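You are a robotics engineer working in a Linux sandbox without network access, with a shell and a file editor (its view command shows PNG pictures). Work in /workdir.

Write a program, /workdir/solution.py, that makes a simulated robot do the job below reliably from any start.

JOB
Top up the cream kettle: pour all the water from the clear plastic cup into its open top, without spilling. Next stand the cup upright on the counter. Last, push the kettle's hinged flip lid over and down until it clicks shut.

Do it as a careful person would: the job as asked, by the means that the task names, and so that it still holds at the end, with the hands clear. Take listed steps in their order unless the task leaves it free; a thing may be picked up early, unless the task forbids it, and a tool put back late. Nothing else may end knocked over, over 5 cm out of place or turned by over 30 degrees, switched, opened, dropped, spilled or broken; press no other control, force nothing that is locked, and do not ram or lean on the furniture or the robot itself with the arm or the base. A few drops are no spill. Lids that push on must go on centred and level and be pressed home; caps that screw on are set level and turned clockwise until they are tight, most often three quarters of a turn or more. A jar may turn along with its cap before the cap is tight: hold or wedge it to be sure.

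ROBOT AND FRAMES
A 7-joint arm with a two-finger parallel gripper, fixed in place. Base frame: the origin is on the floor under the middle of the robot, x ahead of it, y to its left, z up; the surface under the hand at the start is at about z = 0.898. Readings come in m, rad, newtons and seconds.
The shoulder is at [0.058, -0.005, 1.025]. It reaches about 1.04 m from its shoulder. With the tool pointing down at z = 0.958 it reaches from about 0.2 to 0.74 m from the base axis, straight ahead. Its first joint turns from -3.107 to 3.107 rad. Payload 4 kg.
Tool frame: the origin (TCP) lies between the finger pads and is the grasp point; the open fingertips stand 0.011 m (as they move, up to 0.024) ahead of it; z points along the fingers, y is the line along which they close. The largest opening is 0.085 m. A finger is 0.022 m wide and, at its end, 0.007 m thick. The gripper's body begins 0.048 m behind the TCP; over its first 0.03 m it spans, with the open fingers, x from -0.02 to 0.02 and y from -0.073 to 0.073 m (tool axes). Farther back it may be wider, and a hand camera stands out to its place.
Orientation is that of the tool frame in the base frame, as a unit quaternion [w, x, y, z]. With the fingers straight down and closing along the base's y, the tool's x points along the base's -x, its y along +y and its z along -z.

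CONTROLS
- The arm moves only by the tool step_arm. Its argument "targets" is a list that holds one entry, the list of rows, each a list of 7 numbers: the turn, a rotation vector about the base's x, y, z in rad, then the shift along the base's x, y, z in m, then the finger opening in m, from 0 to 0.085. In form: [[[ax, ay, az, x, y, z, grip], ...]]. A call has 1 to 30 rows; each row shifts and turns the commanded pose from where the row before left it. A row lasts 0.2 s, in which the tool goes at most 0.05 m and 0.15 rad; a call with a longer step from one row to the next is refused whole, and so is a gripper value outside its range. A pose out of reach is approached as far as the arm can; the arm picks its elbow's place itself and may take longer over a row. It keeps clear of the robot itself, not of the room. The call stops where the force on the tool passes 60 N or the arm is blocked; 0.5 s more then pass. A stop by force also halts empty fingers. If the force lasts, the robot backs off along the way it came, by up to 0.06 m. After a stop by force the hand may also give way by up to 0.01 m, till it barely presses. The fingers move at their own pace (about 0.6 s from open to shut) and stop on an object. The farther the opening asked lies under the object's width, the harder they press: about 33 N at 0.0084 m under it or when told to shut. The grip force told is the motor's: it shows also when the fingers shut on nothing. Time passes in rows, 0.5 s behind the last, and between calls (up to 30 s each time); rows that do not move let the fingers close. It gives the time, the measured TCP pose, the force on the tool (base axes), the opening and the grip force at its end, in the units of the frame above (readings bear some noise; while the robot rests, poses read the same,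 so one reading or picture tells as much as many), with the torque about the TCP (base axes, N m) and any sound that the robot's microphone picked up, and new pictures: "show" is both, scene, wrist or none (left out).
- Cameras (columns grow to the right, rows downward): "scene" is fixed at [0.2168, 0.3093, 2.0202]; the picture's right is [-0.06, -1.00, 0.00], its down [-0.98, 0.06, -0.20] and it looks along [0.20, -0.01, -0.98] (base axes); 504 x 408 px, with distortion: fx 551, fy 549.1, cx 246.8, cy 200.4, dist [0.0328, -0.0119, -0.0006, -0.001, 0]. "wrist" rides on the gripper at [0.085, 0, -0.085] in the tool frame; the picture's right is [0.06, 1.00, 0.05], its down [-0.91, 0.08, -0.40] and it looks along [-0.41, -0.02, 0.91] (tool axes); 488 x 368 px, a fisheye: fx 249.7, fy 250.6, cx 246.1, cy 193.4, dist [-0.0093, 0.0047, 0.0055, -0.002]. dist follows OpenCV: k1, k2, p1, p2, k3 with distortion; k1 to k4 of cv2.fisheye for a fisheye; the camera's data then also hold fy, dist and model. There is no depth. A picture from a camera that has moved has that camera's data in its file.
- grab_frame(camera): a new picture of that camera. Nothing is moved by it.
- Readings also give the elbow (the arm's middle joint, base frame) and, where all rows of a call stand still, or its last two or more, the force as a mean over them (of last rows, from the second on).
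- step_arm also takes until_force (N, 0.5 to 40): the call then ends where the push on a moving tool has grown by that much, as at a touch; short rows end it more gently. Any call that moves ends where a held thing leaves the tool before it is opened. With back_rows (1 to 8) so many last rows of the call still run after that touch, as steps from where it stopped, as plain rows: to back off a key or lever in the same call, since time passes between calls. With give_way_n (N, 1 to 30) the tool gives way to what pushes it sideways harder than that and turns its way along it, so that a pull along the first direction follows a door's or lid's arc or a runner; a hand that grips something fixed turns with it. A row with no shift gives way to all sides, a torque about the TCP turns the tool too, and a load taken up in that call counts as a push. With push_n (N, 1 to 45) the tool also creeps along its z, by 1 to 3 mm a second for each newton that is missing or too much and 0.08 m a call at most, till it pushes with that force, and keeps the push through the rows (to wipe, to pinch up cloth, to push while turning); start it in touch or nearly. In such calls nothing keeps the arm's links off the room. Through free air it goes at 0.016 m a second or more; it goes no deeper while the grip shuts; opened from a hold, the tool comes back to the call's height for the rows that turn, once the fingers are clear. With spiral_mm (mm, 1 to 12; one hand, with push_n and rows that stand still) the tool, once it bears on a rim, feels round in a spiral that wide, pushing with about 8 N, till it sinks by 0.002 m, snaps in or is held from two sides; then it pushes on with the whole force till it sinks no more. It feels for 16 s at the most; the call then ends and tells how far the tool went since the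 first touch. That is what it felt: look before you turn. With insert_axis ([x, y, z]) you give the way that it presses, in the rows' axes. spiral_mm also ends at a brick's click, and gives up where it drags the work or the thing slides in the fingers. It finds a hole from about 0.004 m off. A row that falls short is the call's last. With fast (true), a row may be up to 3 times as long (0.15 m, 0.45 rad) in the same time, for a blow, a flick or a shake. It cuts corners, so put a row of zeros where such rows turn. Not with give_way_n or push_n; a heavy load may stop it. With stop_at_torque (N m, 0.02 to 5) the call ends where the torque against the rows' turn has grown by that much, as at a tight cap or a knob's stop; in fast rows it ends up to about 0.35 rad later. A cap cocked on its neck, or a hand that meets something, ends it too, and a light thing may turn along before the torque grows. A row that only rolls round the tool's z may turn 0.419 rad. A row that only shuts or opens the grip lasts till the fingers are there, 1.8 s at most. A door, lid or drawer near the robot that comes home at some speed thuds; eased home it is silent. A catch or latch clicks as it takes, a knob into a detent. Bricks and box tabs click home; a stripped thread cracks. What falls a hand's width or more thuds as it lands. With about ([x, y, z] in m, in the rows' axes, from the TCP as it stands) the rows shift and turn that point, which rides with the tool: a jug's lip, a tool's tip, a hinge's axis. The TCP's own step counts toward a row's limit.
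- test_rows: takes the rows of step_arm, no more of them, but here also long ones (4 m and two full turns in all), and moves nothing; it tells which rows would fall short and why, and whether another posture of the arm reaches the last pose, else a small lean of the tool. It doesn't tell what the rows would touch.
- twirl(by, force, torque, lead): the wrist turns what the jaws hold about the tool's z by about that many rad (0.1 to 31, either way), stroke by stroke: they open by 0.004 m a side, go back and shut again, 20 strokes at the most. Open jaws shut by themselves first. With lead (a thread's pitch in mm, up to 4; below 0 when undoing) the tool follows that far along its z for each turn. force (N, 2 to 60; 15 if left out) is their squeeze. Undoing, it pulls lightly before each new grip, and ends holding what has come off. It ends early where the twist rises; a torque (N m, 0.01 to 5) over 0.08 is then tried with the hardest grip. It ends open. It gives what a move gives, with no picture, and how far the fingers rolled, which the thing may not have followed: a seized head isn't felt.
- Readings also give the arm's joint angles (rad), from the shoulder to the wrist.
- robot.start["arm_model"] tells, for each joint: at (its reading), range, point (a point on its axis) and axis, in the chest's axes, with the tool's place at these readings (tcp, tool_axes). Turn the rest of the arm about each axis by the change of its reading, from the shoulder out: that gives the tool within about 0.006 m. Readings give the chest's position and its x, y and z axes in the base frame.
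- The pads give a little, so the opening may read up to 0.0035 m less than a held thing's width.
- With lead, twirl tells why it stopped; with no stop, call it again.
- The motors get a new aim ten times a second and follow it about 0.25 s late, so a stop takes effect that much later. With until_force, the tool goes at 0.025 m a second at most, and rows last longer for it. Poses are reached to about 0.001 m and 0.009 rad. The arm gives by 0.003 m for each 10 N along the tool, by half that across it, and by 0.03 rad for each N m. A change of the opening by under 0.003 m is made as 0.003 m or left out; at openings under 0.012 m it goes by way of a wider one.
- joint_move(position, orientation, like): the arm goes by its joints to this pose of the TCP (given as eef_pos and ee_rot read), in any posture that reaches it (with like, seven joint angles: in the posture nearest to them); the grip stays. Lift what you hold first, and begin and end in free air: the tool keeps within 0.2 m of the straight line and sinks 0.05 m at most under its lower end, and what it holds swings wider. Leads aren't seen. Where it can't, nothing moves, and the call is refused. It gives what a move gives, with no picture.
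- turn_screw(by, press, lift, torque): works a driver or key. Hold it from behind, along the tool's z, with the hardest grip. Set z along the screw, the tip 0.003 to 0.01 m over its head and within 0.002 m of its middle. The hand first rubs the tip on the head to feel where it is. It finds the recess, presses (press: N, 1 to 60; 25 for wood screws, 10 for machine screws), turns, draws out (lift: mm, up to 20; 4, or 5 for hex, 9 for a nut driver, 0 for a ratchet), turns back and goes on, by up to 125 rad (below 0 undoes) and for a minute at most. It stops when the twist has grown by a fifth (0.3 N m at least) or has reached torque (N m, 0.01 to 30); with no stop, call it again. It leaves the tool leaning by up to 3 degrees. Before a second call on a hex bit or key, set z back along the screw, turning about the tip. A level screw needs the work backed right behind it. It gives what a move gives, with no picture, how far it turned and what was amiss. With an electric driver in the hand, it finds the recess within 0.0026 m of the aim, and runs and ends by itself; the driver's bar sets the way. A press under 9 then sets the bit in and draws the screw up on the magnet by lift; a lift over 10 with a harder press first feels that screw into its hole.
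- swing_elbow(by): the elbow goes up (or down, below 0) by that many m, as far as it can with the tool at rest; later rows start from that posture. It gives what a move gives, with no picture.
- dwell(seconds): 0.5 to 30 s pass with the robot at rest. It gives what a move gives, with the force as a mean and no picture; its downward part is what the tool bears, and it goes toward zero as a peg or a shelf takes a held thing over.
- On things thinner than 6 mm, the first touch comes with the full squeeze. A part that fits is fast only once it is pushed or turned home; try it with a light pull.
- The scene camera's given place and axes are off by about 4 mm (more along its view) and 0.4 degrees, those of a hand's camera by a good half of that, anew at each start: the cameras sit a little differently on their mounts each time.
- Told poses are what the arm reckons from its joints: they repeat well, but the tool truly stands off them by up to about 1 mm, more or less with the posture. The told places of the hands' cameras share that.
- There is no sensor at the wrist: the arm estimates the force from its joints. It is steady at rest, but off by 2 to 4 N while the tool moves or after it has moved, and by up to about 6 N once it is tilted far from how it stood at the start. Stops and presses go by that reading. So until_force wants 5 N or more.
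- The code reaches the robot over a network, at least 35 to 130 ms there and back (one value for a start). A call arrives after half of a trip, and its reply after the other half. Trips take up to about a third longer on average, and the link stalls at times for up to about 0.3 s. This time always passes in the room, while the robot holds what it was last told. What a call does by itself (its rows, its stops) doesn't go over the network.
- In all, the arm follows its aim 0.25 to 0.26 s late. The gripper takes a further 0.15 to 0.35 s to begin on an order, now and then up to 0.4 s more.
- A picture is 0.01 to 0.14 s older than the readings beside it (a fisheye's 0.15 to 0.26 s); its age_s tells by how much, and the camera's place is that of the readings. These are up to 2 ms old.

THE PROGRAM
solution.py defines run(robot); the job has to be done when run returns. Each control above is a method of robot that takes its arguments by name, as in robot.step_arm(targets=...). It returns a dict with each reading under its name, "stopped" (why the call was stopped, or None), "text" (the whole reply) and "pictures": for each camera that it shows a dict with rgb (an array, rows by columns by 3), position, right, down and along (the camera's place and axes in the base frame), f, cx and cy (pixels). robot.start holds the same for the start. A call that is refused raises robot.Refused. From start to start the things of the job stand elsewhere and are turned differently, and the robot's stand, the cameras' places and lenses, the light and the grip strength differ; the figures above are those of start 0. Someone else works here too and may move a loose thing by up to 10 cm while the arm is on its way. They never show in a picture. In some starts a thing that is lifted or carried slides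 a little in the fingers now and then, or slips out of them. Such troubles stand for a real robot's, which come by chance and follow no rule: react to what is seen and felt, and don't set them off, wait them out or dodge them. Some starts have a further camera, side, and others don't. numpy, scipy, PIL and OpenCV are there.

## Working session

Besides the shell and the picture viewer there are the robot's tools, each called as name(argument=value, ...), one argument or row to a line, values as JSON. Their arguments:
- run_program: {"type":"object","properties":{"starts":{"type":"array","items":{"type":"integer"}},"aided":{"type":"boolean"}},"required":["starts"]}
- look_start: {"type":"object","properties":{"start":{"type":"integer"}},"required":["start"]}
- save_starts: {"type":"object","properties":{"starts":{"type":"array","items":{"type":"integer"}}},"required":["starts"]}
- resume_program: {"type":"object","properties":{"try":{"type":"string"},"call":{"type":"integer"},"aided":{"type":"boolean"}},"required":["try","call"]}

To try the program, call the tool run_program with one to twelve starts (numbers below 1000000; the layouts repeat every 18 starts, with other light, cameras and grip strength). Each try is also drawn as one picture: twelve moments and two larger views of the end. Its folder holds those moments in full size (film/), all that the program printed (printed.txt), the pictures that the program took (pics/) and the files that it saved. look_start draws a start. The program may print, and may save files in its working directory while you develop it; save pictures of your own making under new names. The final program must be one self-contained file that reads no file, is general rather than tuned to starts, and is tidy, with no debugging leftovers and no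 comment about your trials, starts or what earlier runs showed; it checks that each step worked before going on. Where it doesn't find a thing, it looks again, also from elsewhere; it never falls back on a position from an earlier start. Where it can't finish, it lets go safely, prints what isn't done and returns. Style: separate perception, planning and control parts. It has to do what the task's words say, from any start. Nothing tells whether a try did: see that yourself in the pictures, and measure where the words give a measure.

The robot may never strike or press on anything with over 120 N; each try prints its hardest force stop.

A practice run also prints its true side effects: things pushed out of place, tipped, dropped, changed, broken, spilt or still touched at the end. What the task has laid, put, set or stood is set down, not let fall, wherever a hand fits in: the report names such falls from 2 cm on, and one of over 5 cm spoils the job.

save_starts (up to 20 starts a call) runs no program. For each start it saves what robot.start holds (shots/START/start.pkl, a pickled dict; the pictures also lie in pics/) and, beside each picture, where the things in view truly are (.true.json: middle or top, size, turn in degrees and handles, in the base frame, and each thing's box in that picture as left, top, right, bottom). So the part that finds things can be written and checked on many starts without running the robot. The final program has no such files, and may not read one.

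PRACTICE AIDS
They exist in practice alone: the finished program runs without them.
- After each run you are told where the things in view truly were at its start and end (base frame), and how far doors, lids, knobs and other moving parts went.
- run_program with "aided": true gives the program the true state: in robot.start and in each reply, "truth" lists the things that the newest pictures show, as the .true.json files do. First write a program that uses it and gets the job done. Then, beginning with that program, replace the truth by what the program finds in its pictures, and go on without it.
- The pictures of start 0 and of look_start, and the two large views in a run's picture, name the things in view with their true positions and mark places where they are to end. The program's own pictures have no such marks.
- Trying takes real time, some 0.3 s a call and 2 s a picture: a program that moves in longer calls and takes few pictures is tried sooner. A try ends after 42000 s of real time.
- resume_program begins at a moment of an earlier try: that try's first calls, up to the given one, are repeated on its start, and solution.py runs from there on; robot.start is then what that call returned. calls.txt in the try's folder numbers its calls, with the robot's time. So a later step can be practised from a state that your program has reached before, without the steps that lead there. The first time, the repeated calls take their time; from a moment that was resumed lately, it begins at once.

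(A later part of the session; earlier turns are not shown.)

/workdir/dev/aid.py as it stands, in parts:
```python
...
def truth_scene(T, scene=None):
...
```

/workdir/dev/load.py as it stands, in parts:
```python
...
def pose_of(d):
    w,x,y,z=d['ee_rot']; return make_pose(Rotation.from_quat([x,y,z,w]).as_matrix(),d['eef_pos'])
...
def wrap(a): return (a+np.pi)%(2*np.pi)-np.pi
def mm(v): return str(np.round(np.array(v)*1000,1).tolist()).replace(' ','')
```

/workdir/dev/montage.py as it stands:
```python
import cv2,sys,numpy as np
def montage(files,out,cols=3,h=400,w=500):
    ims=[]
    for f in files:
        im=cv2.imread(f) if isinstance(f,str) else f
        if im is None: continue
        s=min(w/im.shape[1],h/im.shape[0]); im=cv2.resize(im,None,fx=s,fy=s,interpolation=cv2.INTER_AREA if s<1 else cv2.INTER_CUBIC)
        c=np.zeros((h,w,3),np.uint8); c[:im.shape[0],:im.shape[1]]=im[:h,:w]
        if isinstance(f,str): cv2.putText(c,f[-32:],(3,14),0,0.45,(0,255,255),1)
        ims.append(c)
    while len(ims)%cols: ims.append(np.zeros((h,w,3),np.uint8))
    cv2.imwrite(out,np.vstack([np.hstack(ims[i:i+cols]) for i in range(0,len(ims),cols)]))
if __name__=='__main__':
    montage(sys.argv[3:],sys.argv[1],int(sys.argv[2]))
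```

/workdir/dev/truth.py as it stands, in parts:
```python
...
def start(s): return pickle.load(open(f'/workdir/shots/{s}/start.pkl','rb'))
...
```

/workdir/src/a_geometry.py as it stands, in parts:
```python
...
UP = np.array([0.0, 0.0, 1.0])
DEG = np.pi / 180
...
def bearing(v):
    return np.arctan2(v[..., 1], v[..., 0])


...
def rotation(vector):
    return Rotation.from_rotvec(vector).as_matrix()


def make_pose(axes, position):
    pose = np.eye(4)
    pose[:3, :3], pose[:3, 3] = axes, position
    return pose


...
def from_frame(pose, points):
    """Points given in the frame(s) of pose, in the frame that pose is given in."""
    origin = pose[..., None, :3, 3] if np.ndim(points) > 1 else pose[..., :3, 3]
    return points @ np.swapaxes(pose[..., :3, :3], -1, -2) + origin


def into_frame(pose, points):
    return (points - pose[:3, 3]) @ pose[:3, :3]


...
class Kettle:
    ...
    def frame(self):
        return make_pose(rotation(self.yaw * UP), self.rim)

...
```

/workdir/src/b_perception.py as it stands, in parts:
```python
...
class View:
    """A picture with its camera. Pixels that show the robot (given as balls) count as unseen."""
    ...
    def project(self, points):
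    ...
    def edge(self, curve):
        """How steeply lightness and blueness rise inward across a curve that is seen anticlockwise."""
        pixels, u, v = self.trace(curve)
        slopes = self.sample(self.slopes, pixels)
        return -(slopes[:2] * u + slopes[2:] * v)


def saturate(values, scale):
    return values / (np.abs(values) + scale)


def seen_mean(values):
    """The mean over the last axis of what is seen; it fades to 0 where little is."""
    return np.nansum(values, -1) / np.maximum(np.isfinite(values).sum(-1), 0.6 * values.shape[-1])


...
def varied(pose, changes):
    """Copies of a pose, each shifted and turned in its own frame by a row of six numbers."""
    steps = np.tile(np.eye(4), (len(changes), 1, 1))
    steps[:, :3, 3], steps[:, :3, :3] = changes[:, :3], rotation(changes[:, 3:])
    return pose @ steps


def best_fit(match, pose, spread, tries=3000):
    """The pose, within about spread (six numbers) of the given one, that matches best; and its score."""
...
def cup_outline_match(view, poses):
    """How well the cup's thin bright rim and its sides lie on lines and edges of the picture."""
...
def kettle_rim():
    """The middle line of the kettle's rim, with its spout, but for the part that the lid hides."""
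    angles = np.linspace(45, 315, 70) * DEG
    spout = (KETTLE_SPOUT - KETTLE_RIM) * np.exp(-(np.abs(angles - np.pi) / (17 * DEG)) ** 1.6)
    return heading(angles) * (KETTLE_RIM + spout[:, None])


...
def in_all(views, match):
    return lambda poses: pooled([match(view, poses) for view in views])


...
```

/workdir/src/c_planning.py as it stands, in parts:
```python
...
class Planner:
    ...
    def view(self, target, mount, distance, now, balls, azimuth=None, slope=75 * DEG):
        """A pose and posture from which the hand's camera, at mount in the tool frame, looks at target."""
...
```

```bash
cd /workdir && for f in aid job_aided edit load truth show t; do echo "#### $f"; cat dev/$f.py; done; ls runs; nproc
```

```text
#### aid

import pickle
def truth_scene(T, scene=None):
    scene=scene or Scene(0.9)
    mugs=[]
    for t in T:
        n=t['name']
        if n=='kettle':
            p=np.array(t['centre'])-0.0285*heading(t['yaw']*DEG); p[2]=t['foot_top_z'][1]; scene.kettle=Kettle(p,t['yaw']*DEG); scene.counter=p[2]-KETTLE_HEIGHT
        if n=='mixing cup':
            p=np.array(t['centre'])-0.001*heading(t['yaw']*DEG); p[2]=t['foot_top_z'][1]; scene.cup=p
        if n=='mug':
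            p=np.array(t['centre'])-0.019*heading(t['yaw']*DEG); p[2]=t['foot_top_z'][1]; mugs.append(p)
    scene.mugs=mugs
    return scene
class Spy:
    def __init__(s,r,quiet=False): s.r=r; s.start=r.start; s.Refused=r.Refused; s.log=[('start',r.start)]; s.tag=''; s.n=0; s.quiet=quiet
    def __getattr__(s,n):
        def call(**k):
            d=getattr(s.r,n)(**k); s.n+=1
            std=('stopped','text','time_s','eef_pos','ee_rot','wrist_force','torque','grip_width','gripper_force','joint angles','elbow','chest position','chest axes','truth','pictures',"joints allow a turn about the tool's z of")
            if n!='grab_frame' and not s.quiet: s.note(' ',s.n,s.tag,n[:5],d.get('time_s'),d.get('eef_pos'),'f',d.get('wrist_force'),'g',d.get('grip_width'),d.get('gripper_force'),'q',np.round(d.get('joint angles',[]),2).tolist(),d['stopped'] or '',{a:b for a,b in d.items() if a not in std} or '')
            if d.get('pictures'): s.log.append((s.tag,d))
            return d
        return call
    lines=[]
    def note(s,*a): s.lines.append(' '.join(map(str,a)))
    def save(s): pickle.dump(s.log,open('log.pkl','wb')); open('trace.txt','w').write('\n'.join(s.lines)+'\n')
#### job_aided
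def run(robot):
    robot=Spy(robot)
    try: job(robot)
    except Setback as e: print('SETBACK',robot.tag,e)
    finally: robot.save()
def job(robot):
    arm=Arm(robot); model=ArmModel(robot.start); scene=truth_scene(robot.start['truth']); P=Planner(model,scene)
    w=robot.start['pictures']['wrist']; mount=np.linalg.inv(arm.pose)@make_pose(np.column_stack([w['right'],w['down'],w['along']]),w['position'])
    def travel(q,balls=OPEN_HAND):
        for s in P.joint_route(arm.joints,q,balls): arm.take_posture(model.forward(s[None])[0][0],s)
    def look(tag,every=False):
        robot.tag=tag; T=[]
        for c in (('scene','side','wrist') if every else ('wrist',)):
            if c in robot.start['pictures']:
                d=robot.grab_frame(camera=c); d['pose']=arm.pose; d['q']=arm.joints; d['width']=arm.width; T=d['truth']
        robot.note('   cup',tag,[(t['centre'],t['tilt']) for t in T if t['name']=='mixing cup'],[t['now'] for t in T if t['name']=='kettle lid'])
        return T
    if arm.pose[2,3]<1.18: arm.follow([shifted(arm.pose,UP*(1.18-arm.pose[2,3]))])
    k=scene.kettle; az=k.yaw+np.pi/2
    pose,q=P.view(k.rim,mount,0.27,np.array([0.5,0.2,0,1.2,0,1.2,0]),OPEN_HAND,az); travel(q); truth_scene(look('kettleA',True),scene)
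    pose,q=P.view(k.rim,mount,0.27,arm.joints,OPEN_HAND,az,48*DEG); travel(q); truth_scene(look('kettleB',True),scene)
    pose,q=P.view(scene.cup,mount,0.3,arm.joints,OPEN_HAND,None,90*DEG); travel(q); truth_scene(look('top',True),scene)
    for i in range(3):
        az,dip,pose,q=P.grasp(arm.joints); robot.note('grasp',az/DEG,dip/DEG,np.round(q,2)); travel(q); c=scene.cup
        truth_scene(look('hover',True),scene)
        if level_length(c-scene.cup)>0.015: print('moved at hover'); continue
        g=grasp_pose(scene.cup,az,dip); arm.follow([backed_off(g,STANDOFF)]); truth_scene(look('before'),scene)
        if level_length(c-scene.cup)>0.015: print('moved at before'); arm.follow([pose]); continue
        g=grasp_pose(scene.cup,az,dip); arm.follow([backed_off(g,0.035)],speed=0.06); truth_scene(look('near'),scene)
        if level_length(c-scene.cup)>0.015: print('moved at near'); arm.follow([backed_off(g,STANDOFF),pose]); continue
        break
    arm.follow([g],speed=0.04); look('in')
    arm.grip(0.070); look('grip')
    hold=np.linalg.inv(g)@make_pose(np.eye(3),scene.cup)
    arm.follow([shifted(g,0.015*UP)],speed=0.04); look('lifted')
    for carry,pour in P.deliveries(hold,arm.pose,arm.joints):
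        if arm.can_follow(carry+pour): break
    robot.note('lip',np.round(from_frame(np.array(pour)@hold,heading(full_circle(60))*CUP_RIM)[...,2].min(1)-scene.kettle.rim[2],3))
    arm.follow(carry[:8],speed=0.12,spin=0.5); look('crest',True)
    arm.follow(carry[8:],speed=0.12,spin=0.5); look('carried')
    arm.follow(pour[:4],spin=0.35); look('p40',True)
    arm.follow(pour[4:8],spin=0.15); look('p80')
    arm.follow(pour[8:],spin=0.2)
    arm.rest(2); look('poured',True)
    arm.follow(pour[::-1]); look('righted')
    arm.follow(carry[::-1]+[shifted(g,0.015*UP)]); look('back')
    arm.send(arm.rows([shifted(g,-0.008*UP)],0.01,1),until_force=5); look('down'); arm.grip(0.085); look('open')
    arm.follow([backed_off(arm.pose,STANDOFF),pose],speed=0.08); look('placed',True)
    arm.grip(0); path,q=P.lid_push(arm.joints); travel(q,SHUT_HAND); look('lid0')
    arm.follow(path[:11],speed=0.04); look('lid1',True); arm.follow(path[11:],speed=0.05)
    for i in range(8):
        arm.send([[0,0,0,0,0,-0.003,0.0]]*3)
        if 'click' in arm.reply.get('heard','') or arm.force[2]>42: break
    print('press',i,arm.force,arm.reply.get('heard'))
    arm.follow([shifted(arm.pose,0.12*UP)]); look('end')
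    pose,q=P.view(k.rim,mount,0.27,arm.joints,SHUT_HAND,k.yaw+np.pi/2,48*DEG); travel(q); look('shut',True)
#### edit
import re
def swap(path,start,end,new):
    s=open(path).read(); i=s.index(start); j=s.index(end,i+1) if end else len(s)
    open(path,'w').write(s[:i]+new+s[j:])
def rep(path,a,b):
    s=open(path).read(); assert s.count(a)==1,(s.count(a),a); open(path,'w').write(s.replace(a,b))
G,B,C,D,E=['/workdir/src/'+n+'.py' for n in('a_geometry','b_perception','c_planning','d_arm','e_job')]
#### load
import sys,time,glob
from truth import *
from montage import montage
for f in ['a_geometry','b_perception','c_planning','d_arm']: exec(compile(open(f'/workdir/src/{f}.py').read(),f'/workdir/src/{f}.py','exec'))
exec(open('/workdir/dev/aid.py').read())
np.set_printoptions(precision=2,suppress=True,linewidth=200)
def pose_of(d):
    w,x,y,z=d['ee_rot']; return make_pose(Rotation.from_quat([x,y,z,w]).as_matrix(),d['eef_pos'])
def start_views(d):
    b=ArmModel(d).balls(np.array(d['joint angles']),pose_of(d),OPEN_HAND)
    return [View(p,b) for p in d['pictures'].values()]
def wrap(a): return (a+np.pi)%(2*np.pi)-np.pi
def mm(v): return str(np.round(np.array(v)*1000,1).tolist()).replace(' ','')
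#### truth
import json,glob,pickle,numpy as np
def things(s):
    out=[]
    for f in sorted(glob.glob(f'/workdir/shots/{s}/pics/*.true.json')):
        for t in json.load(open(f))['things']:
            key=(t['name'],tuple(t.get('centre',t.get('top',[]))))
            if key not in [k for k,_ in out]: out.append((key,t))
    return [t for _,t in out]
def start(s): return pickle.load(open(f'/workdir/shots/{s}/start.pkl','rb'))
if __name__=='__main__':
  for s in range(18):
    d=start(s)
    print('==',s,d['eef_pos'],d['ee_rot'],d['joint angles'],'chest',d['chest position'], 'cam',d['pictures']['scene']['position'])
    for t in things(s):
        n=t['name']
        if n in('mixing cup','kettle','kettle base'): print('  ',n,t['centre'],t['size'],t['yaw'],t.get('foot_top_z'))
        elif n=='kettle lid': print('  ',n,t['pivot'],t['axis'],t['now'],t['shut_open'],t['handles'])
        elif n=='break counter': print('  ',n,t['top'],t['size'],t['yaw'])
        elif n not in('mug','tea towel','kettle switch'): print('  ',n,t.get('centre'),t.get('size'))
#### show
import sys,pickle,cv2,numpy as np
sys.path.insert(0,'/workdir/dev')
from montage import montage
L=pickle.load(open(sys.argv[1]+'/log.pkl','rb')); ims=[]
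for a in sys.argv[3:]:
    tag,c=a.split(':') if ':' in a else (a,'wrist')
    for t,d in L:
        if t==tag and c in d['pictures']:
            im=(255*(d['pictures'][c]['rgb'][...,::-1]/255.)**0.7).astype('uint8').copy(); cv2.putText(im,a,(3,16),0,0.6,(0,255,255),1); ims.append(im)
n=int(sys.argv[2]); w=min(500,1500//n)
montage(ims,'/workdir/dev/z.png',n,int(w*0.77),w)
#### t
from load import *
for s in range(36):
    d=start(s); sc=truth_scene(things(s)); V=start_views(d); t=time.time()
    k,ks=find_kettle(V,0.9); t1=time.time()
    cs=find_beakers(V,cup_likeness,1.0,3); t2=time.time()
    print(s,len(V),'K',mm(k.rim-sc.kettle.rim),'%.0f'%(wrap(k.yaw-sc.kettle.yaw)/DEG),np.array(ks),'C',' '.join('%.2f/%.0f'%(a,1000*level_length(b-sc.cup)) for a,b in cs),'%.1f %.1f'%(t1-t,t2-t1))
003_start10
004_start1
005_start0
005_start13
005_start2
005_start3
005_start5
005_start8
2
```

```bash
cd /workdir && python3 dev/show.py runs/005_start0 3 kettleA kettleB top hover before near in lifted p40
```

```text
(no output)
```

View /workdir/dev/z.png

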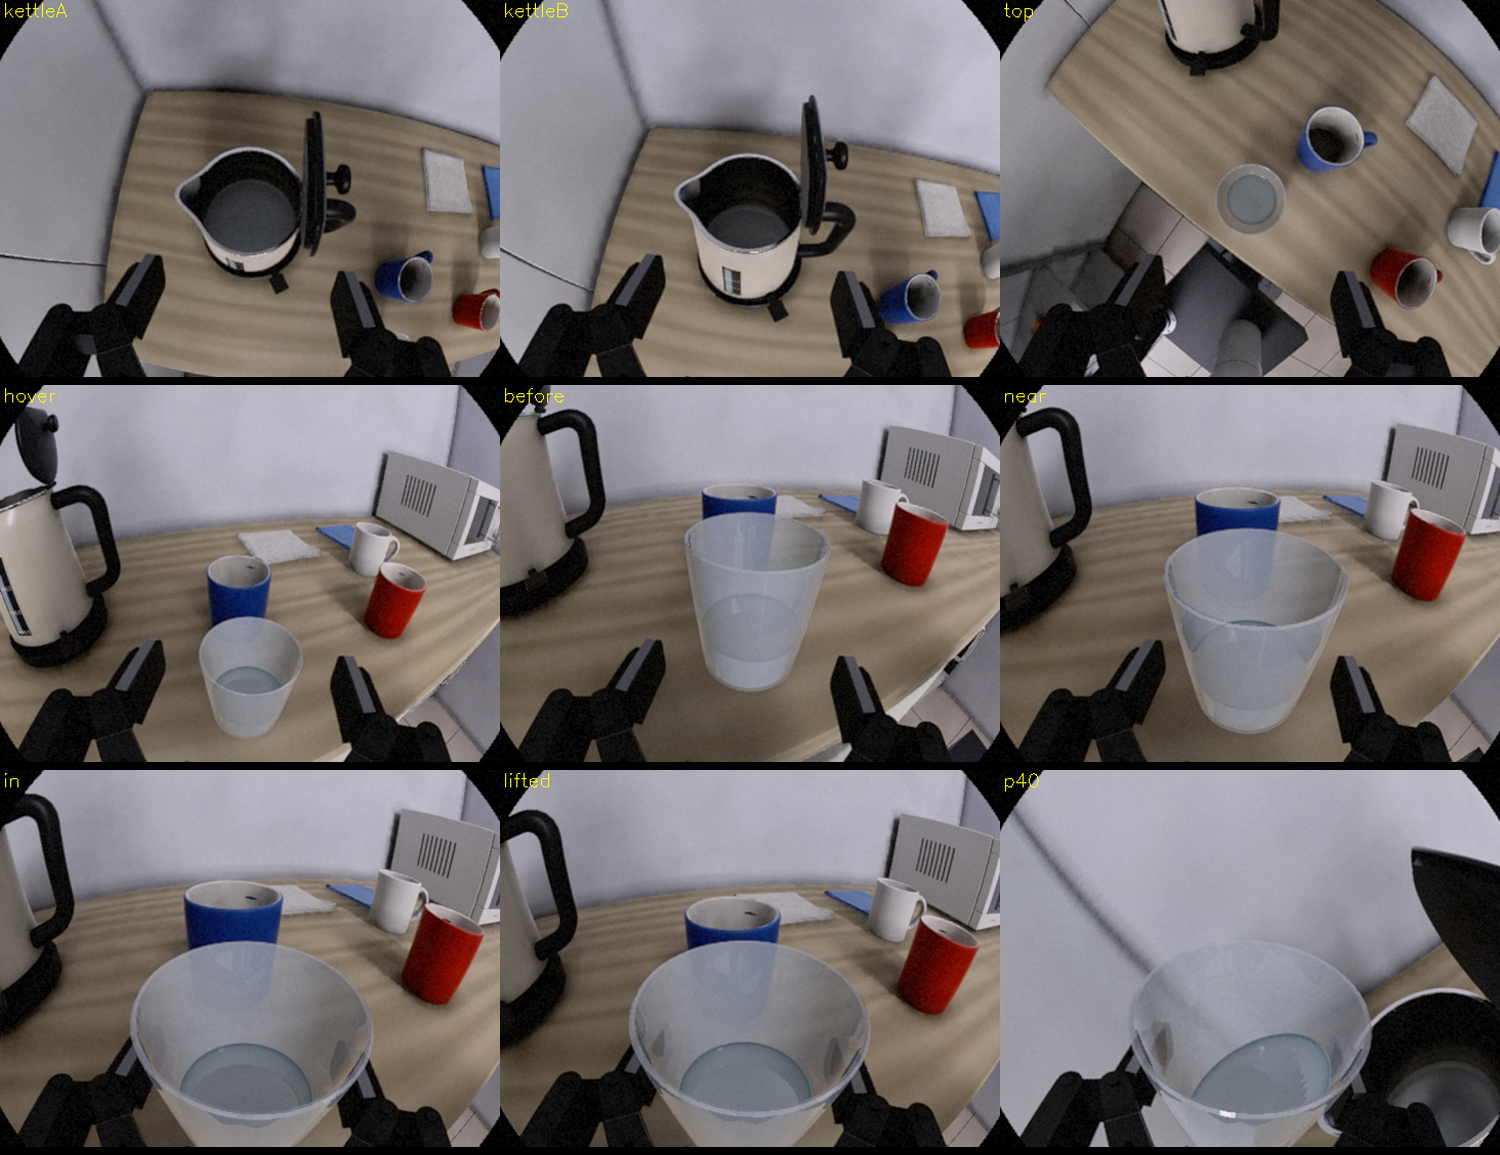

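```bash
cd /workdir && cat >> dev/load.py <<'EOF'
def logs(pat='005_*'):
    for f in sorted(glob.glob(f'/workdir/runs/{pat}/log.pkl')):
        yield f.split('/')[-2], pickle.load(open(f,'rb'))
def get(L,tag,cam='wrist'):
    for t,d in L:
        if t==tag and cam in d['pictures']: return d
def vw(L,tag,cam='wrist',balls=(),corr=0.0):
    return View(get(L,tag,cam)['pictures'][cam],balls,corr)
def draw(view,curves,box=None,scale=3,gamma=0.7):
    im=(255*(view.picture['rgb'][...,::-1]/255.)**gamma).astype('uint8')
    im=cv2.resize(im,None,fx=scale,fy=scale,interpolation=cv2.INTER_CUBIC); P=[]
    for pts,col in curves:
        p=(view.project(np.array(pts))+0.5)*scale-0.5; p=p[np.isfinite(p[:,0])]; P.append(p)
        for u,v in p: cv2.circle(im,(int(round(u)),int(round(v))),1,col,-1)
    if box:
        c=np.vstack(P).mean(0) if len(np.vstack(P)) else np.array(im.shape[1::-1])/2
        im=cv2.getRectSubPix(im,(int(box[0]*scale),int(box[1]*scale)),(float(c[0]),float(c[1])))
    return im
EOF
cat dev/montage.py; cat > dev/t.py <<'EOF'
from load import *
ims=[]
for n,L in logs():
    sc=truth_scene(L[0][1]['truth']); k=sc.kettle
    v=vw(L,'kettleA')
    g=np.mgrid[-0.1:0.1:500j,-0.1:0.1:500j]; pts=np.stack([g[1],-g[0],0*g[0]-0.001],-1).reshape(-1,3)
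    px=v.project(from_frame(k.frame(),pts)).reshape(500,500,2).astype('float32')
    im=cv2.remap((255*(v.picture['rgb'][...,::-1]/255.)**0.7).astype('uint8'),px,None,cv2.INTER_CUBIC)
    for x,y,z in kettle_rim(): cv2.circle(im,(int(round(x*2495+249.5)),int(round(-y*2495+249.5))),1,(0,0,255),-1)
    ims.append(im)
    V=[v,vw(L,'kettleB')]
    out=[]
    for vs in (V[:1],V[1:],V):
        p0=varied(k.frame(),np.array([[0.012,-0.015,0.015,0,0,0.08]]))[0]
        t=time.time(); p,s=best_fit(in_all(vs,kettle_rim_match),p0,[0.03,0.03,0.03,0,0,0.2])
        out+= [mm(p[:3,3]-k.rim),'%.1f'%(wrap(bearing(p[:3,0])-k.yaw)/DEG),'%.2f'%s,'|']
    print(n,*out,'%.1f'%(time.time()-t))
montage(ims,'/workdir/dev/z.png',3,500,500)
EOF
cd dev && python3 t.py
```

```text
import cv2,sys,numpy as np
def montage(files,out,cols=3,h=400,w=500):
    ims=[]
    for f in files:
        im=cv2.imread(f) if isinstance(f,str) else f
        if im is None: continue
        s=min(w/im.shape[1],h/im.shape[0]); im=cv2.resize(im,None,fx=s,fy=s,interpolation=cv2.INTER_AREA if s<1 else cv2.INTER_CUBIC)
        c=np.zeros((h,w,3),np.uint8); c[:im.shape[0],:im.shape[1]]=im[:h,:w]
        if isinstance(f,str): cv2.putText(c,f[-32:],(3,14),0,0.45,(0,255,255),1)
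        ims.append(c)
    while len(ims)%cols: ims.append(np.zeros((h,w,3),np.uint8))
    cv2.imwrite(out,np.vstack([np.hstack(ims[i:i+cols]) for i in range(0,len(ims),cols)]))
if __name__=='__main__':
    montage(sys.argv[3:],sys.argv[1],int(sys.argv[2]))
005_start0 [-4.4,0.9,5.2] -1.8 0.48 | [-0.3,3.9,-2.5] -1.0 0.47 | [-3.3,0.9,3.1] -1.1 0.53 | 0.1
005_start13 [-2.7,-1.3,-1.2] -3.4 0.45 | [2.4,2.5,-6.0] -1.7 0.49 | [-0.6,-0.5,-0.9] -1.4 0.47 | 0.1
005_start2 [0.7,-1.1,-1.4] -0.7 0.48 | [8.0,3.7,-7.9] 2.3 0.32 | [4.1,0.5,-4.1] 1.0 0.42 | 0.1
005_start3 [0.0,-4.2,3.4] -1.4 0.47 | [0.5,-4.1,2.2] -0.8 0.52 | [0.2,-4.1,2.5] -1.1 0.56 | 0.1
005_start5 [0.5,2.9,2.9] -3.5 0.45 | [2.0,0.6,-0.9] -2.0 0.46 | [1.2,1.7,1.2] -2.3 0.50 | 0.1
005_start8 [3.3,-0.1,2.5] -1.4 0.50 | [5.3,1.1,1.2] 0.0 0.49 | [3.5,0.1,2.9] -0.3 0.55 | 0.1
```

View /workdir/dev/z.png

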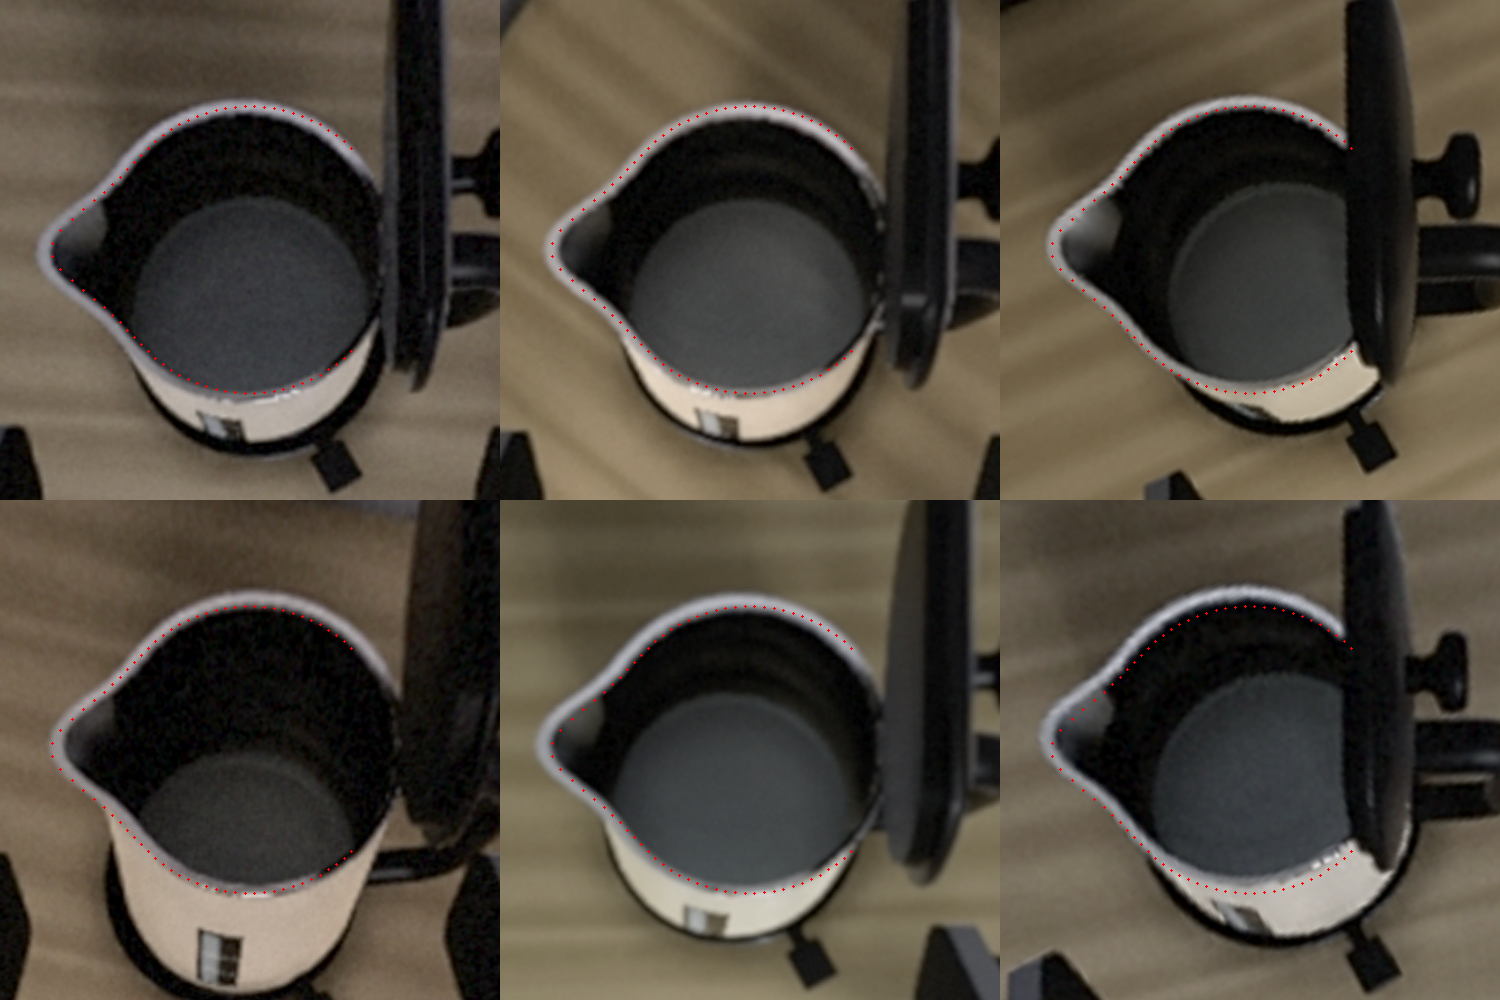

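```bash
cd /workdir && cat > dev/t.py <<'EOF'
from load import *
ims=[]
for n,L in list(logs())[:3]:
    d=get(L,'kettleA'); v=vw(L,'kettleA')
    print(n,d['width'],np.round(np.linalg.inv(d['pose'])@v.pose,4).tolist(),v.picture['f'],v.picture['rgb'].shape)
    for s in (-1,1):
        z=np.linspace(-0.023,0.014,8)
        c=[([(0.011,s*0.0425,a) for a in z],(0,0,255)),([(-0.011,s*0.0425,a) for a in z],(0,255,0)),([(0.011,s*0.05,a) for a in z],(255,0,0)),([(x,s*0.0425,0.014) for x in np.linspace(-.011,.011,6)],(0,255,255))]
        ims.append(draw(v,[(from_frame(d['pose'],np.array(p)),col) for p,col in c],(83,110),6,0.55))
ims=ims[0::2]+ims[1::2]
montage(ims,'/workdir/dev/z.png',3,660,500)
for s in range(36):
    d=start(s); w=d['pictures']['wrist']; m=np.linalg.inv(pose_of(d))@View(w).pose
    print(s,w.get('model'),w['f'],w['rgb'].shape[:2],mm(m[:3,3]),np.round(m[:3,2],2),d['grip_width'])
EOF
cd dev && python3 t.py
```

```text
005_start0 0.0851 [[0.0639, -0.9116, -0.4059, 0.0846], [0.9965, 0.0802, -0.023, 0.0015], [0.0535, -0.403, 0.9137, -0.0858], [0.0, 0.0, 0.0, 1.0]] 249.7 (368, 488, 3)
005_start13 0.0851 [[0.0564, -0.9251, -0.3755, 0.0804], [0.9981, 0.061, 0.0, -0.0008], [0.0228, -0.3748, 0.9268, -0.0822], [0.0, 0.0, 0.0, 1.0]] 270.4 (368, 488, 3)
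005_start2 0.0853 [[-0.0078, -0.9282, -0.3718, 0.0839], [0.9984, 0.0136, -0.0551, -0.0036], [0.0562, -0.3717, 0.9266, -0.086], [0.0, 0.0, 0.0, 1.0]] 261.9 (368, 488, 3)
0 fisheye 249.7 (368, 488) [84.8,1.3,-85.0] [-0.41 -0.03  0.91] 0.0851
1 fisheye 249.2 (368, 488) [81.5,-3.1,-83.0] [-0.4  -0.03  0.92] 0.0852
2 fisheye 261.9 (368, 488) [83.9,-3.9,-86.3] [-0.37 -0.06  0.93] 0.0853
3 fisheye 255.4 (368, 488) [80.3,0.4,-86.2] [-0.47  0.05  0.88] 0.0851
4 fisheye 252.9 (368, 488) [73.8,0.2,-82.2] [-0.44 -0.05  0.9 ] 0.0853
5 fisheye 259.6 (368, 488) [76.0,4.9,-82.9] [-0.36  0.05  0.93] 0.0851
6 fisheye 274.4 (368, 488) [75.0,-0.9,-83.2] [-0.41  0.03  0.91] 0.0853
7 fisheye 252.2 (368, 488) [80.8,2.3,-80.6] [-0.39 -0.04  0.92] 0.0853
8 fisheye 250.6 (368, 488) [84.0,-0.0,-84.1] [-0.5  -0.03  0.86] 0.0853
9 fisheye 263.7 (368, 488) [76.7,2.9,-81.4] [-0.4  -0.05  0.92] 0.0853
10 fisheye 266.5 (368, 488) [77.8,3.3,-83.6] [-0.4  -0.01  0.91] 0.0851
11 fisheye 258.0 (368, 488) [79.5,7.6,-83.9] [-0.42  0.05  0.91] 0.0853
12 fisheye 245.8 (368, 488) [78.6,-3.6,-85.0] [-0.4   0.03  0.91] 0.0853
13 fisheye 270.4 (368, 488) [80.8,-0.9,-82.3] [-0.38 -0.    0.93] 0.0851
14 fisheye 248.9 (368, 488) [83.4,-4.0,-83.2] [-0.48  0.03  0.88] 0.0853
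15 fisheye 257.9 (368, 488) [81.2,0.9,-80.7] [-0.39 -0.05  0.92] 0.0851
16 fisheye 265.8 (368, 488) [81.2,2.4,-82.4] [-0.43  0.    0.91] 0.0851
17 fisheye 257.6 (368, 488) [76.5,4.6,-83.4] [-0.5  -0.06  0.86] 0.0851
18 fisheye 245.1 (368, 488) [79.6,4.0,-79.7] [-0.42  0.    0.91] 0.085
19 fisheye 246.8 (368, 488) [81.3,-2.1,-84.8] [-0.45  0.02  0.89] 0.0851
20 fisheye 279.4 (368, 488) [81.1,-0.4,-85.9] [-0.36 -0.03  0.93] 0.0853
21 fisheye 274.3 (368, 488) [73.7,1.0,-82.9] [-0.38 -0.06  0.92] 0.0853
22 fisheye 248.7 (368, 488) [82.9,-2.9,-84.6] [-0.46 -0.04  0.89] 0.0851
23 fisheye 240.3 (368, 488) [77.3,-4.0,-83.2] [-0.41 -0.02  0.91] 0.0853
24 fisheye 277.8 (368, 488) [74.3,7.5,-82.6] [-0.46  0.04  0.89] 0.0851
25 fisheye 256.8 (368, 488) [81.0,1.0,-83.4] [-0.42  0.01  0.91] 0.085
26 fisheye 244.1 (368, 488) [82.4,-2.8,-84.3] [-0.5   0.04  0.87] 0.0851
27 fisheye 270.0 (368, 488) [79.5,-3.3,-82.3] [-0.45 -0.03  0.89] 0.0851
28 fisheye 271.0 (368, 488) [78.8,-0.3,-83.1] [-0.45  0.05  0.89] 0.0851
29 fisheye 273.4 (368, 488) [73.2,6.1,-80.0] [-0.5   0.03  0.87] 0.0853
30 fisheye 269.6 (368, 488) [74.5,3.8,-83.9] [-0.35  0.04  0.93] 0.0852
31 fisheye 267.1 (368, 488) [79.0,6.2,-86.6] [-0.38  0.05  0.92] 0.0851
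32 fisheye 245.7 (368, 488) [78.8,-0.8,-86.3] [-0.5  -0.03  0.86] 0.085
33 fisheye 241.1 (368, 488) [77.0,5.4,-81.0] [-0.49 -0.01  0.87] 0.0852
34 fisheye 264.6 (368, 488) [80.5,4.6,-86.9] [-0.39  0.    0.92] 0.0853
35 fisheye 263.9 (368, 488) [77.1,0.4,-83.0] [-0.37  0.02  0.93] 0.0851
```

View /workdir/dev/z.png

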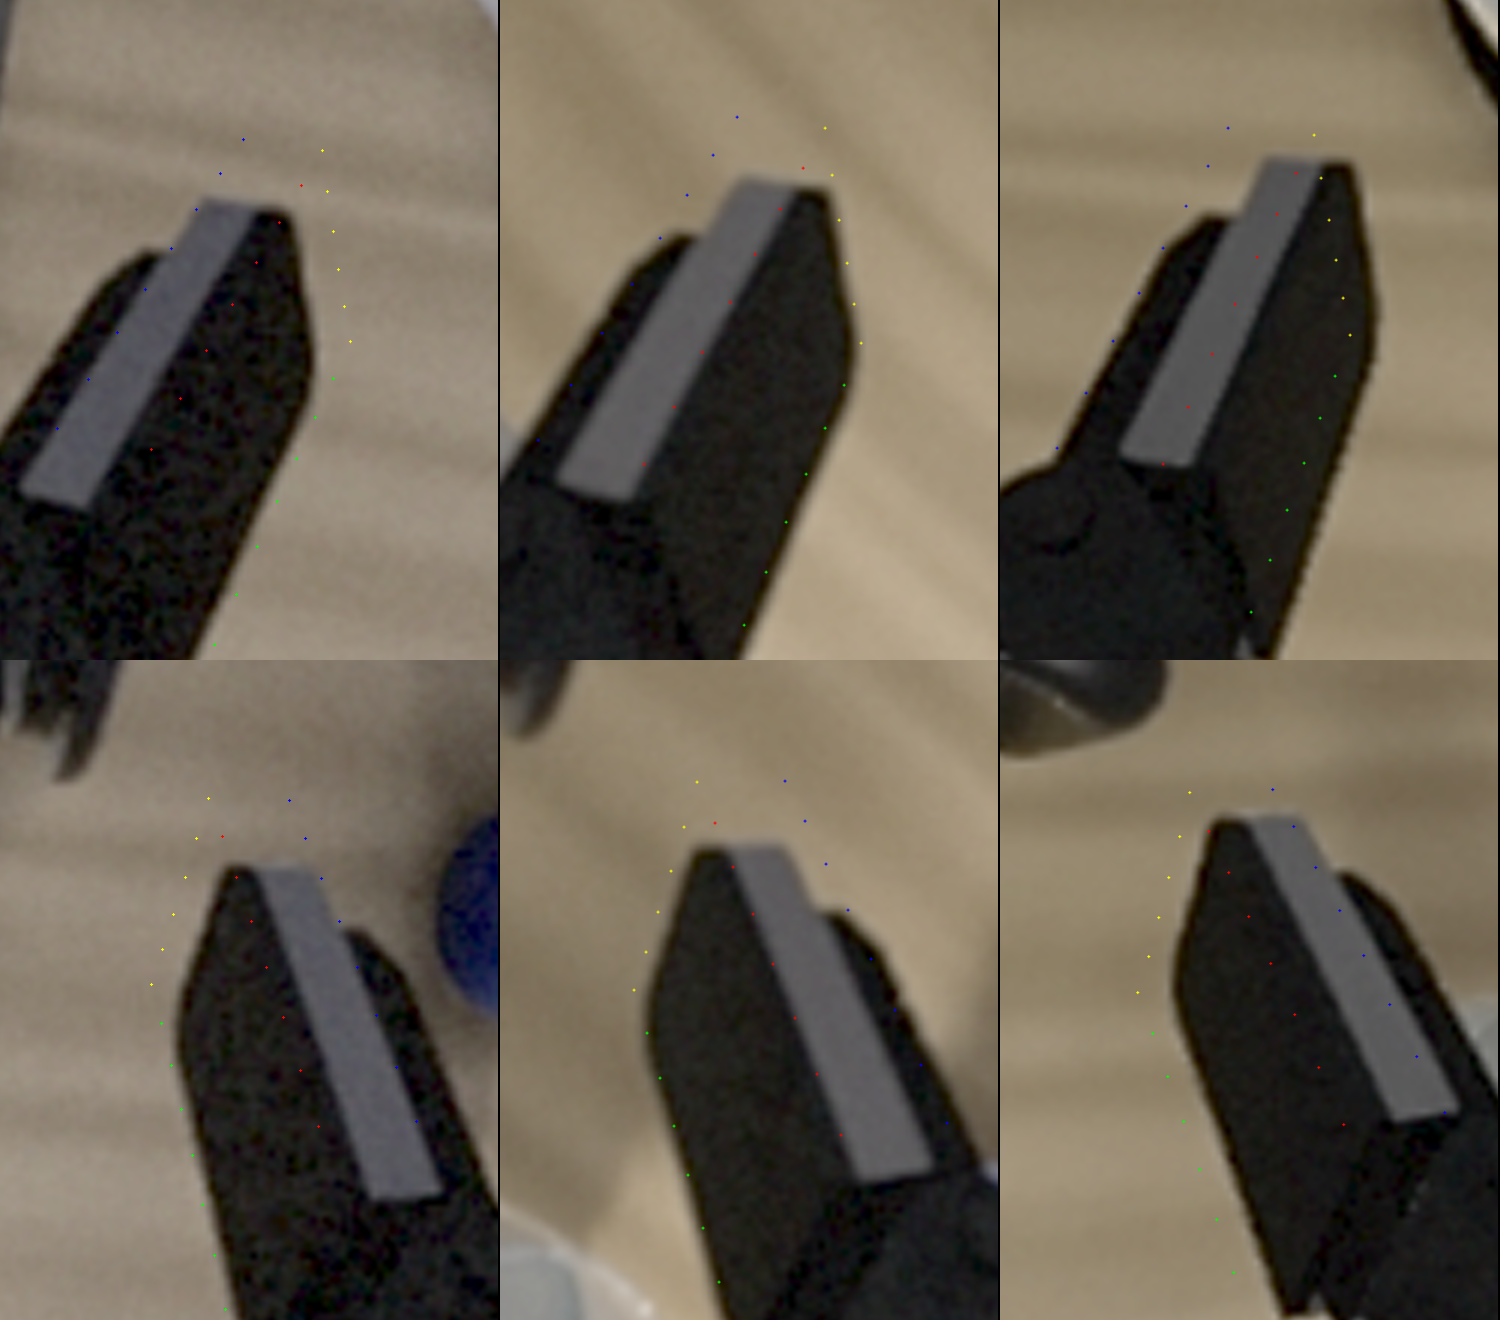

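```bash
cd /workdir && cat > dev/t.py <<'EOF'
from load import *
def edges(p):
    y0,y1,z0,zt,xl=p
    return np.array([[(0.011,y0,0.008),(0.011,y0,-0.024)],[(0.011,y1,-0.022),(0.011,y1,0.0)],[(0.011,0.044,z0),(0.011,0.048,z0)],
        [(-0.009,0.0425,zt),(0.009,0.0425,zt)],[(xl,0.0425,-0.016),(xl,0.0425,0.008)]])
def mk(p):
    e=edges(p); e=np.vstack([e,e[:,::-1]*[1,-1,1]]); pts=np.linspace(e[:,0],e[:,1],8,axis=1).reshape(-1,3)
    def m(view,poses):
        c=from_frame(poses,pts).reshape(len(poses),-1,8,3)
        return seen_mean(saturate(view.edge(c)[0].reshape(len(poses),-1),0.3))
    return m
D=[]
for s in range(36):
    d=start(s); D.append((View(d['pictures']['wrist']),pose_of(d)))
p=np.array([0.0432,0.049,-0.0265,0.011,-0.011])
for it in range(4):
    F=[best_fit(lambda P:mk(p)(v,P),T,[.006,.006,.007,0,0,0]) for v,T in D]
    E=np.array([into_frame(T,f[0][:3,3]) for f,(v,T) in zip(F,D)])
    print(mm(p),'mean',mm(E.mean(0)),'sd',mm(E.std(0)),'max',mm(np.abs(E).max(0)),np.mean([f[1] for f in F]),np.min([f[1] for f in F]))
    for j in range(5):
        ds=np.arange(-15,16)*1e-4; sc=[np.mean([mk(p+np.eye(5)[j]*x)(v,f[0][None])[0] for f,(v,T) in zip(F,D)]) for x in ds]; p[j]+=ds[np.argmax(sc)]
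print(np.array([f[1] for f in F]))
for n,L in logs():
    o=[]
    for tag in ('start','kettleA','kettleB','top','hover','before','near'):
        d=get(L,tag); T=d.get('pose',None); T=pose_of(d) if T is None else T; v=vw(L,tag)
        f,s=best_fit(lambda P:mk(p)(v,P),T,[.006,.006,.007,0,0,0]); o+=[mm(into_frame(T,f[:3,3]))]
    print(n,*o)
EOF
cd dev && python3 t.py
```

```text
[43.2,49.0,-26.5,11.0,-11.0] mean [1.2,1.2,-0.5] sd [1.8,1.3,2.8] max [6.0,3.9,7.4] 0.5170893165800305 0.4794023036956787
[43.2,48.9,-26.3,10.7,-10.7] mean [1.1,1.2,-0.6] sd [1.8,1.3,2.8] max [5.9,3.9,7.4] 0.5208889140023125 0.48479108810424804
[43.2,49.0,-26.2,10.8,-10.7] mean [1.1,1.2,-0.7] sd [1.8,1.3,2.7] max [5.9,3.9,7.3] 0.5223395466804504 0.4866729736328125
[43.3,49.0,-26.1,10.9,-10.6] mean [1.0,1.2,-0.7] sd [1.8,1.3,2.7] max [5.8,3.9,7.2] 0.5237780835893421 0.48744521141052244
[0.54 0.57 0.52 0.53 0.52 0.49 0.51 0.54 0.53 0.49 0.53 0.54 0.54 0.51 0.54 0.54 0.53 0.53 0.5  0.51 0.52 0.53 0.54 0.49 0.53 0.52 0.53 0.51 0.54 0.54 0.51 0.53 0.5  0.51 0.54 0.5 ]
005_start0 [2.0,-0.6,-4.3] [1.8,-0.1,-5.1] [1.6,-0.7,-4.2] [1.7,-1.0,-4.2] [1.5,-0.5,-4.2] [1.7,-0.5,-4.5] [1.6,-0.4,-4.3]
005_start13 [-1.4,0.1,0.3] [-1.8,0.3,0.7] [-1.4,0.4,0.8] [-1.1,0.0,0.5] [-1.5,0.8,0.5] [-1.0,0.1,0.5] [-1.2,0.3,0.8]
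005_start2 [-0.2,2.2,2.8] [-0.5,2.8,3.0] [-0.9,2.5,2.7] [-0.3,2.2,2.9] [-0.9,2.2,2.8] [-0.5,2.4,2.6] [-0.7,2.7,2.4]
005_start3 [3.4,3.9,-4.5] [3.6,4.3,-4.2] [3.5,4.0,-4.0] [3.6,3.9,-4.1] [3.5,3.8,-4.5] [3.5,4.1,-3.9] [3.7,4.1,-4.0]
005_start5 [1.7,-1.2,-3.2] [1.7,-1.1,-3.1] [1.8,-1.2,-3.1] [2.0,-1.1,-3.0] [1.6,-1.5,-2.7] [1.6,-1.2,-3.1] [1.3,-1.3,-3.0]
005_start8 [2.2,1.4,-0.8] [2.0,1.5,-0.1] [2.1,1.3,-0.3] [2.5,1.1,-0.1] [2.2,1.0,-0.2] [2.4,1.4,-0.6] [2.6,1.3,-0.4]
```

```bash
cd /workdir && cat >> src/b_perception.py <<'EOF'


def pad_edges():
    """Points along edges of the open finger pads, in the tool frame; the lighter side is on their left."""
    edges = np.array([[(11, 43.3, 8), (11, 43.3, -24)], [(11, 49, -22), (11, 49, 0)], [(11, 44, -26.2), (11, 48, -26.2)],
                      [(-9, 42.5, 10.8), (9, 42.5, 10.8)], [(-10.7, 42.5, -16), (-10.7, 42.5, 8)]]) / 1000
    edges = np.vstack([edges, edges[:, ::-1] * [1, -1, 1]])
    return np.linspace(edges[:, 0], edges[:, 1], 8, axis=1)


def pad_match(view, poses):
    rise = view.edge(from_frame(poses[:, None], pad_edges()))[0]
    return seen_mean(saturate(rise.reshape(len(poses), -1), 0.3))


def camera_error(view, tool):
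    """How far, in tool axes, the hand's camera is from its told place, going by the open fingers; or None."""
    pose, score = best_fit(lambda poses: pad_match(view, poses), tool, [0.007, 0.007, 0.009, 0, 0, 0])
    return -into_frame(tool, pose[:3, 3]) if score > 0.38 else None
EOF
cat >> dev/load.py <<'EOF'
def calib(L):
    return np.median([camera_error(vw(L,t),get(L,t)['pose']) for t in ('kettleA','kettleB','top')],0)
def cv(L,tag,e):
    d=get(L,tag); return View(d['pictures']['wrist'],(),d['pose'][:3,:3]@e)
EOF
cat > dev/t.py <<'EOF'
from load import *
ims=[]
for n,L in logs():
    sc=truth_scene(L[0][1]['truth']); k=sc.kettle; e=calib(L)
    V=[cv(L,'kettleA',e),cv(L,'kettleB',e)]
    out=[]
    for vs in (V[:1],V[1:],V):
        p0=varied(k.frame(),np.array([[0.012,-0.015,0.015,0,0,0.08]]))[0]
        p,s=best_fit(in_all(vs,kettle_rim_match),p0,[0.03,0.03,0.03,0,0,0.2])
        out+= [mm(into_frame(k.frame(),p[:3,3])),'%.1f'%(wrap(bearing(p[:3,0])-k.yaw)/DEG),'%.2f'%s,'|']
    print(n,*out)
    out=[]; F=make_pose(rotation(UP*bearing(get(L,'in')['pose'][:3,2])),sc.cup)
    for tag in ('top','hover','before','near','in'):
        v=cv(L,tag,e)
        p,s=best_fit(lambda P:cup_outline_match(v,P),make_pose(np.eye(3),sc.cup+[0.007,-0.006,0.006]),[0.015,0.015,0.015,0,0,0])
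        out+=[tag,mm(into_frame(F,p[:3,3])),'%.2f'%s]
    print('     ',*out)
EOF
cd dev && python3 t.py
```

```text
005_start0 [-0.7,-3.0,0.8] -2.0 0.48 | [-3.2,2.3,-6.0] -1.0 0.47 | [-0.3,-1.8,0.2] -1.1 0.52 |
      top [-2.1,-1.0,0.8] 0.79 hover [-1.2,0.1,0.1] 0.81 before [-1.5,-0.1,-1.2] 0.69 near [-1.2,-1.0,-1.0] 0.75 in [-1.2,-0.7,-1.0] 0.76
005_start13 [-0.8,-2.4,0.5] -3.4 0.45 | [-0.8,3.5,-4.6] -1.6 0.49 | [-0.2,-0.2,-0.2] -1.4 0.49 |
      top [-0.2,-0.1,0.8] 0.77 hover [-0.8,0.2,0.1] 0.71 before [-0.3,1.0,-1.1] 0.66 near [0.4,0.4,-0.5] 0.66 in [-0.7,1.0,-0.2] 0.72
005_start2 [-1.0,-1.4,1.7] -0.8 0.48 | [-7.1,2.1,-6.6] 2.4 0.32 | [-4.4,1.1,-4.4] 0.6 0.43 |
      top [-1.0,1.3,2.1] 0.77 hover [-1.5,1.2,0.6] 0.77 before [-1.3,1.1,-1.0] 0.69 near [-1.4,1.2,-0.2] 0.72 in [-1.1,1.4,0.3] 0.78
005_start3 [0.1,0.1,-1.6] -1.3 0.47 | [0.1,1.7,-2.4] -1.2 0.52 | [0.0,0.2,-0.8] -1.0 0.56 |
      top [0.4,-1.2,1.1] 0.75 hover [-0.4,-1.0,0.2] 0.83 before [0.4,-1.1,-1.6] 0.74 near [0.5,0.0,-0.6] 0.73 in [1.3,-0.3,-0.4] 0.72
005_start5 [-1.3,-1.4,-0.6] -3.4 0.45 | [-0.8,1.9,-3.8] -2.1 0.46 | [-0.6,0.1,-1.4] -1.8 0.49 |
      top [-0.1,-0.3,1.4] 0.72 hover [0.1,-0.0,0.9] 0.77 before [-0.5,-0.0,-0.6] 0.72 near [-0.5,-0.2,0.2] 0.75 in [-0.6,-0.3,0.0] 0.76
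005_start8 [-1.2,1.3,0.5] -1.5 0.50 | [-3.2,3.6,-0.6] 0.1 0.49 | [-1.4,1.6,1.8] -0.3 0.55 |
      top [1.4,-0.2,3.4] 0.78 hover [0.3,0.1,1.7] 0.83 before [0.1,0.0,-0.2] 0.71 near [-1.0,0.2,0.9] 0.80 in [0.5,-0.6,0.7] 0.76
```

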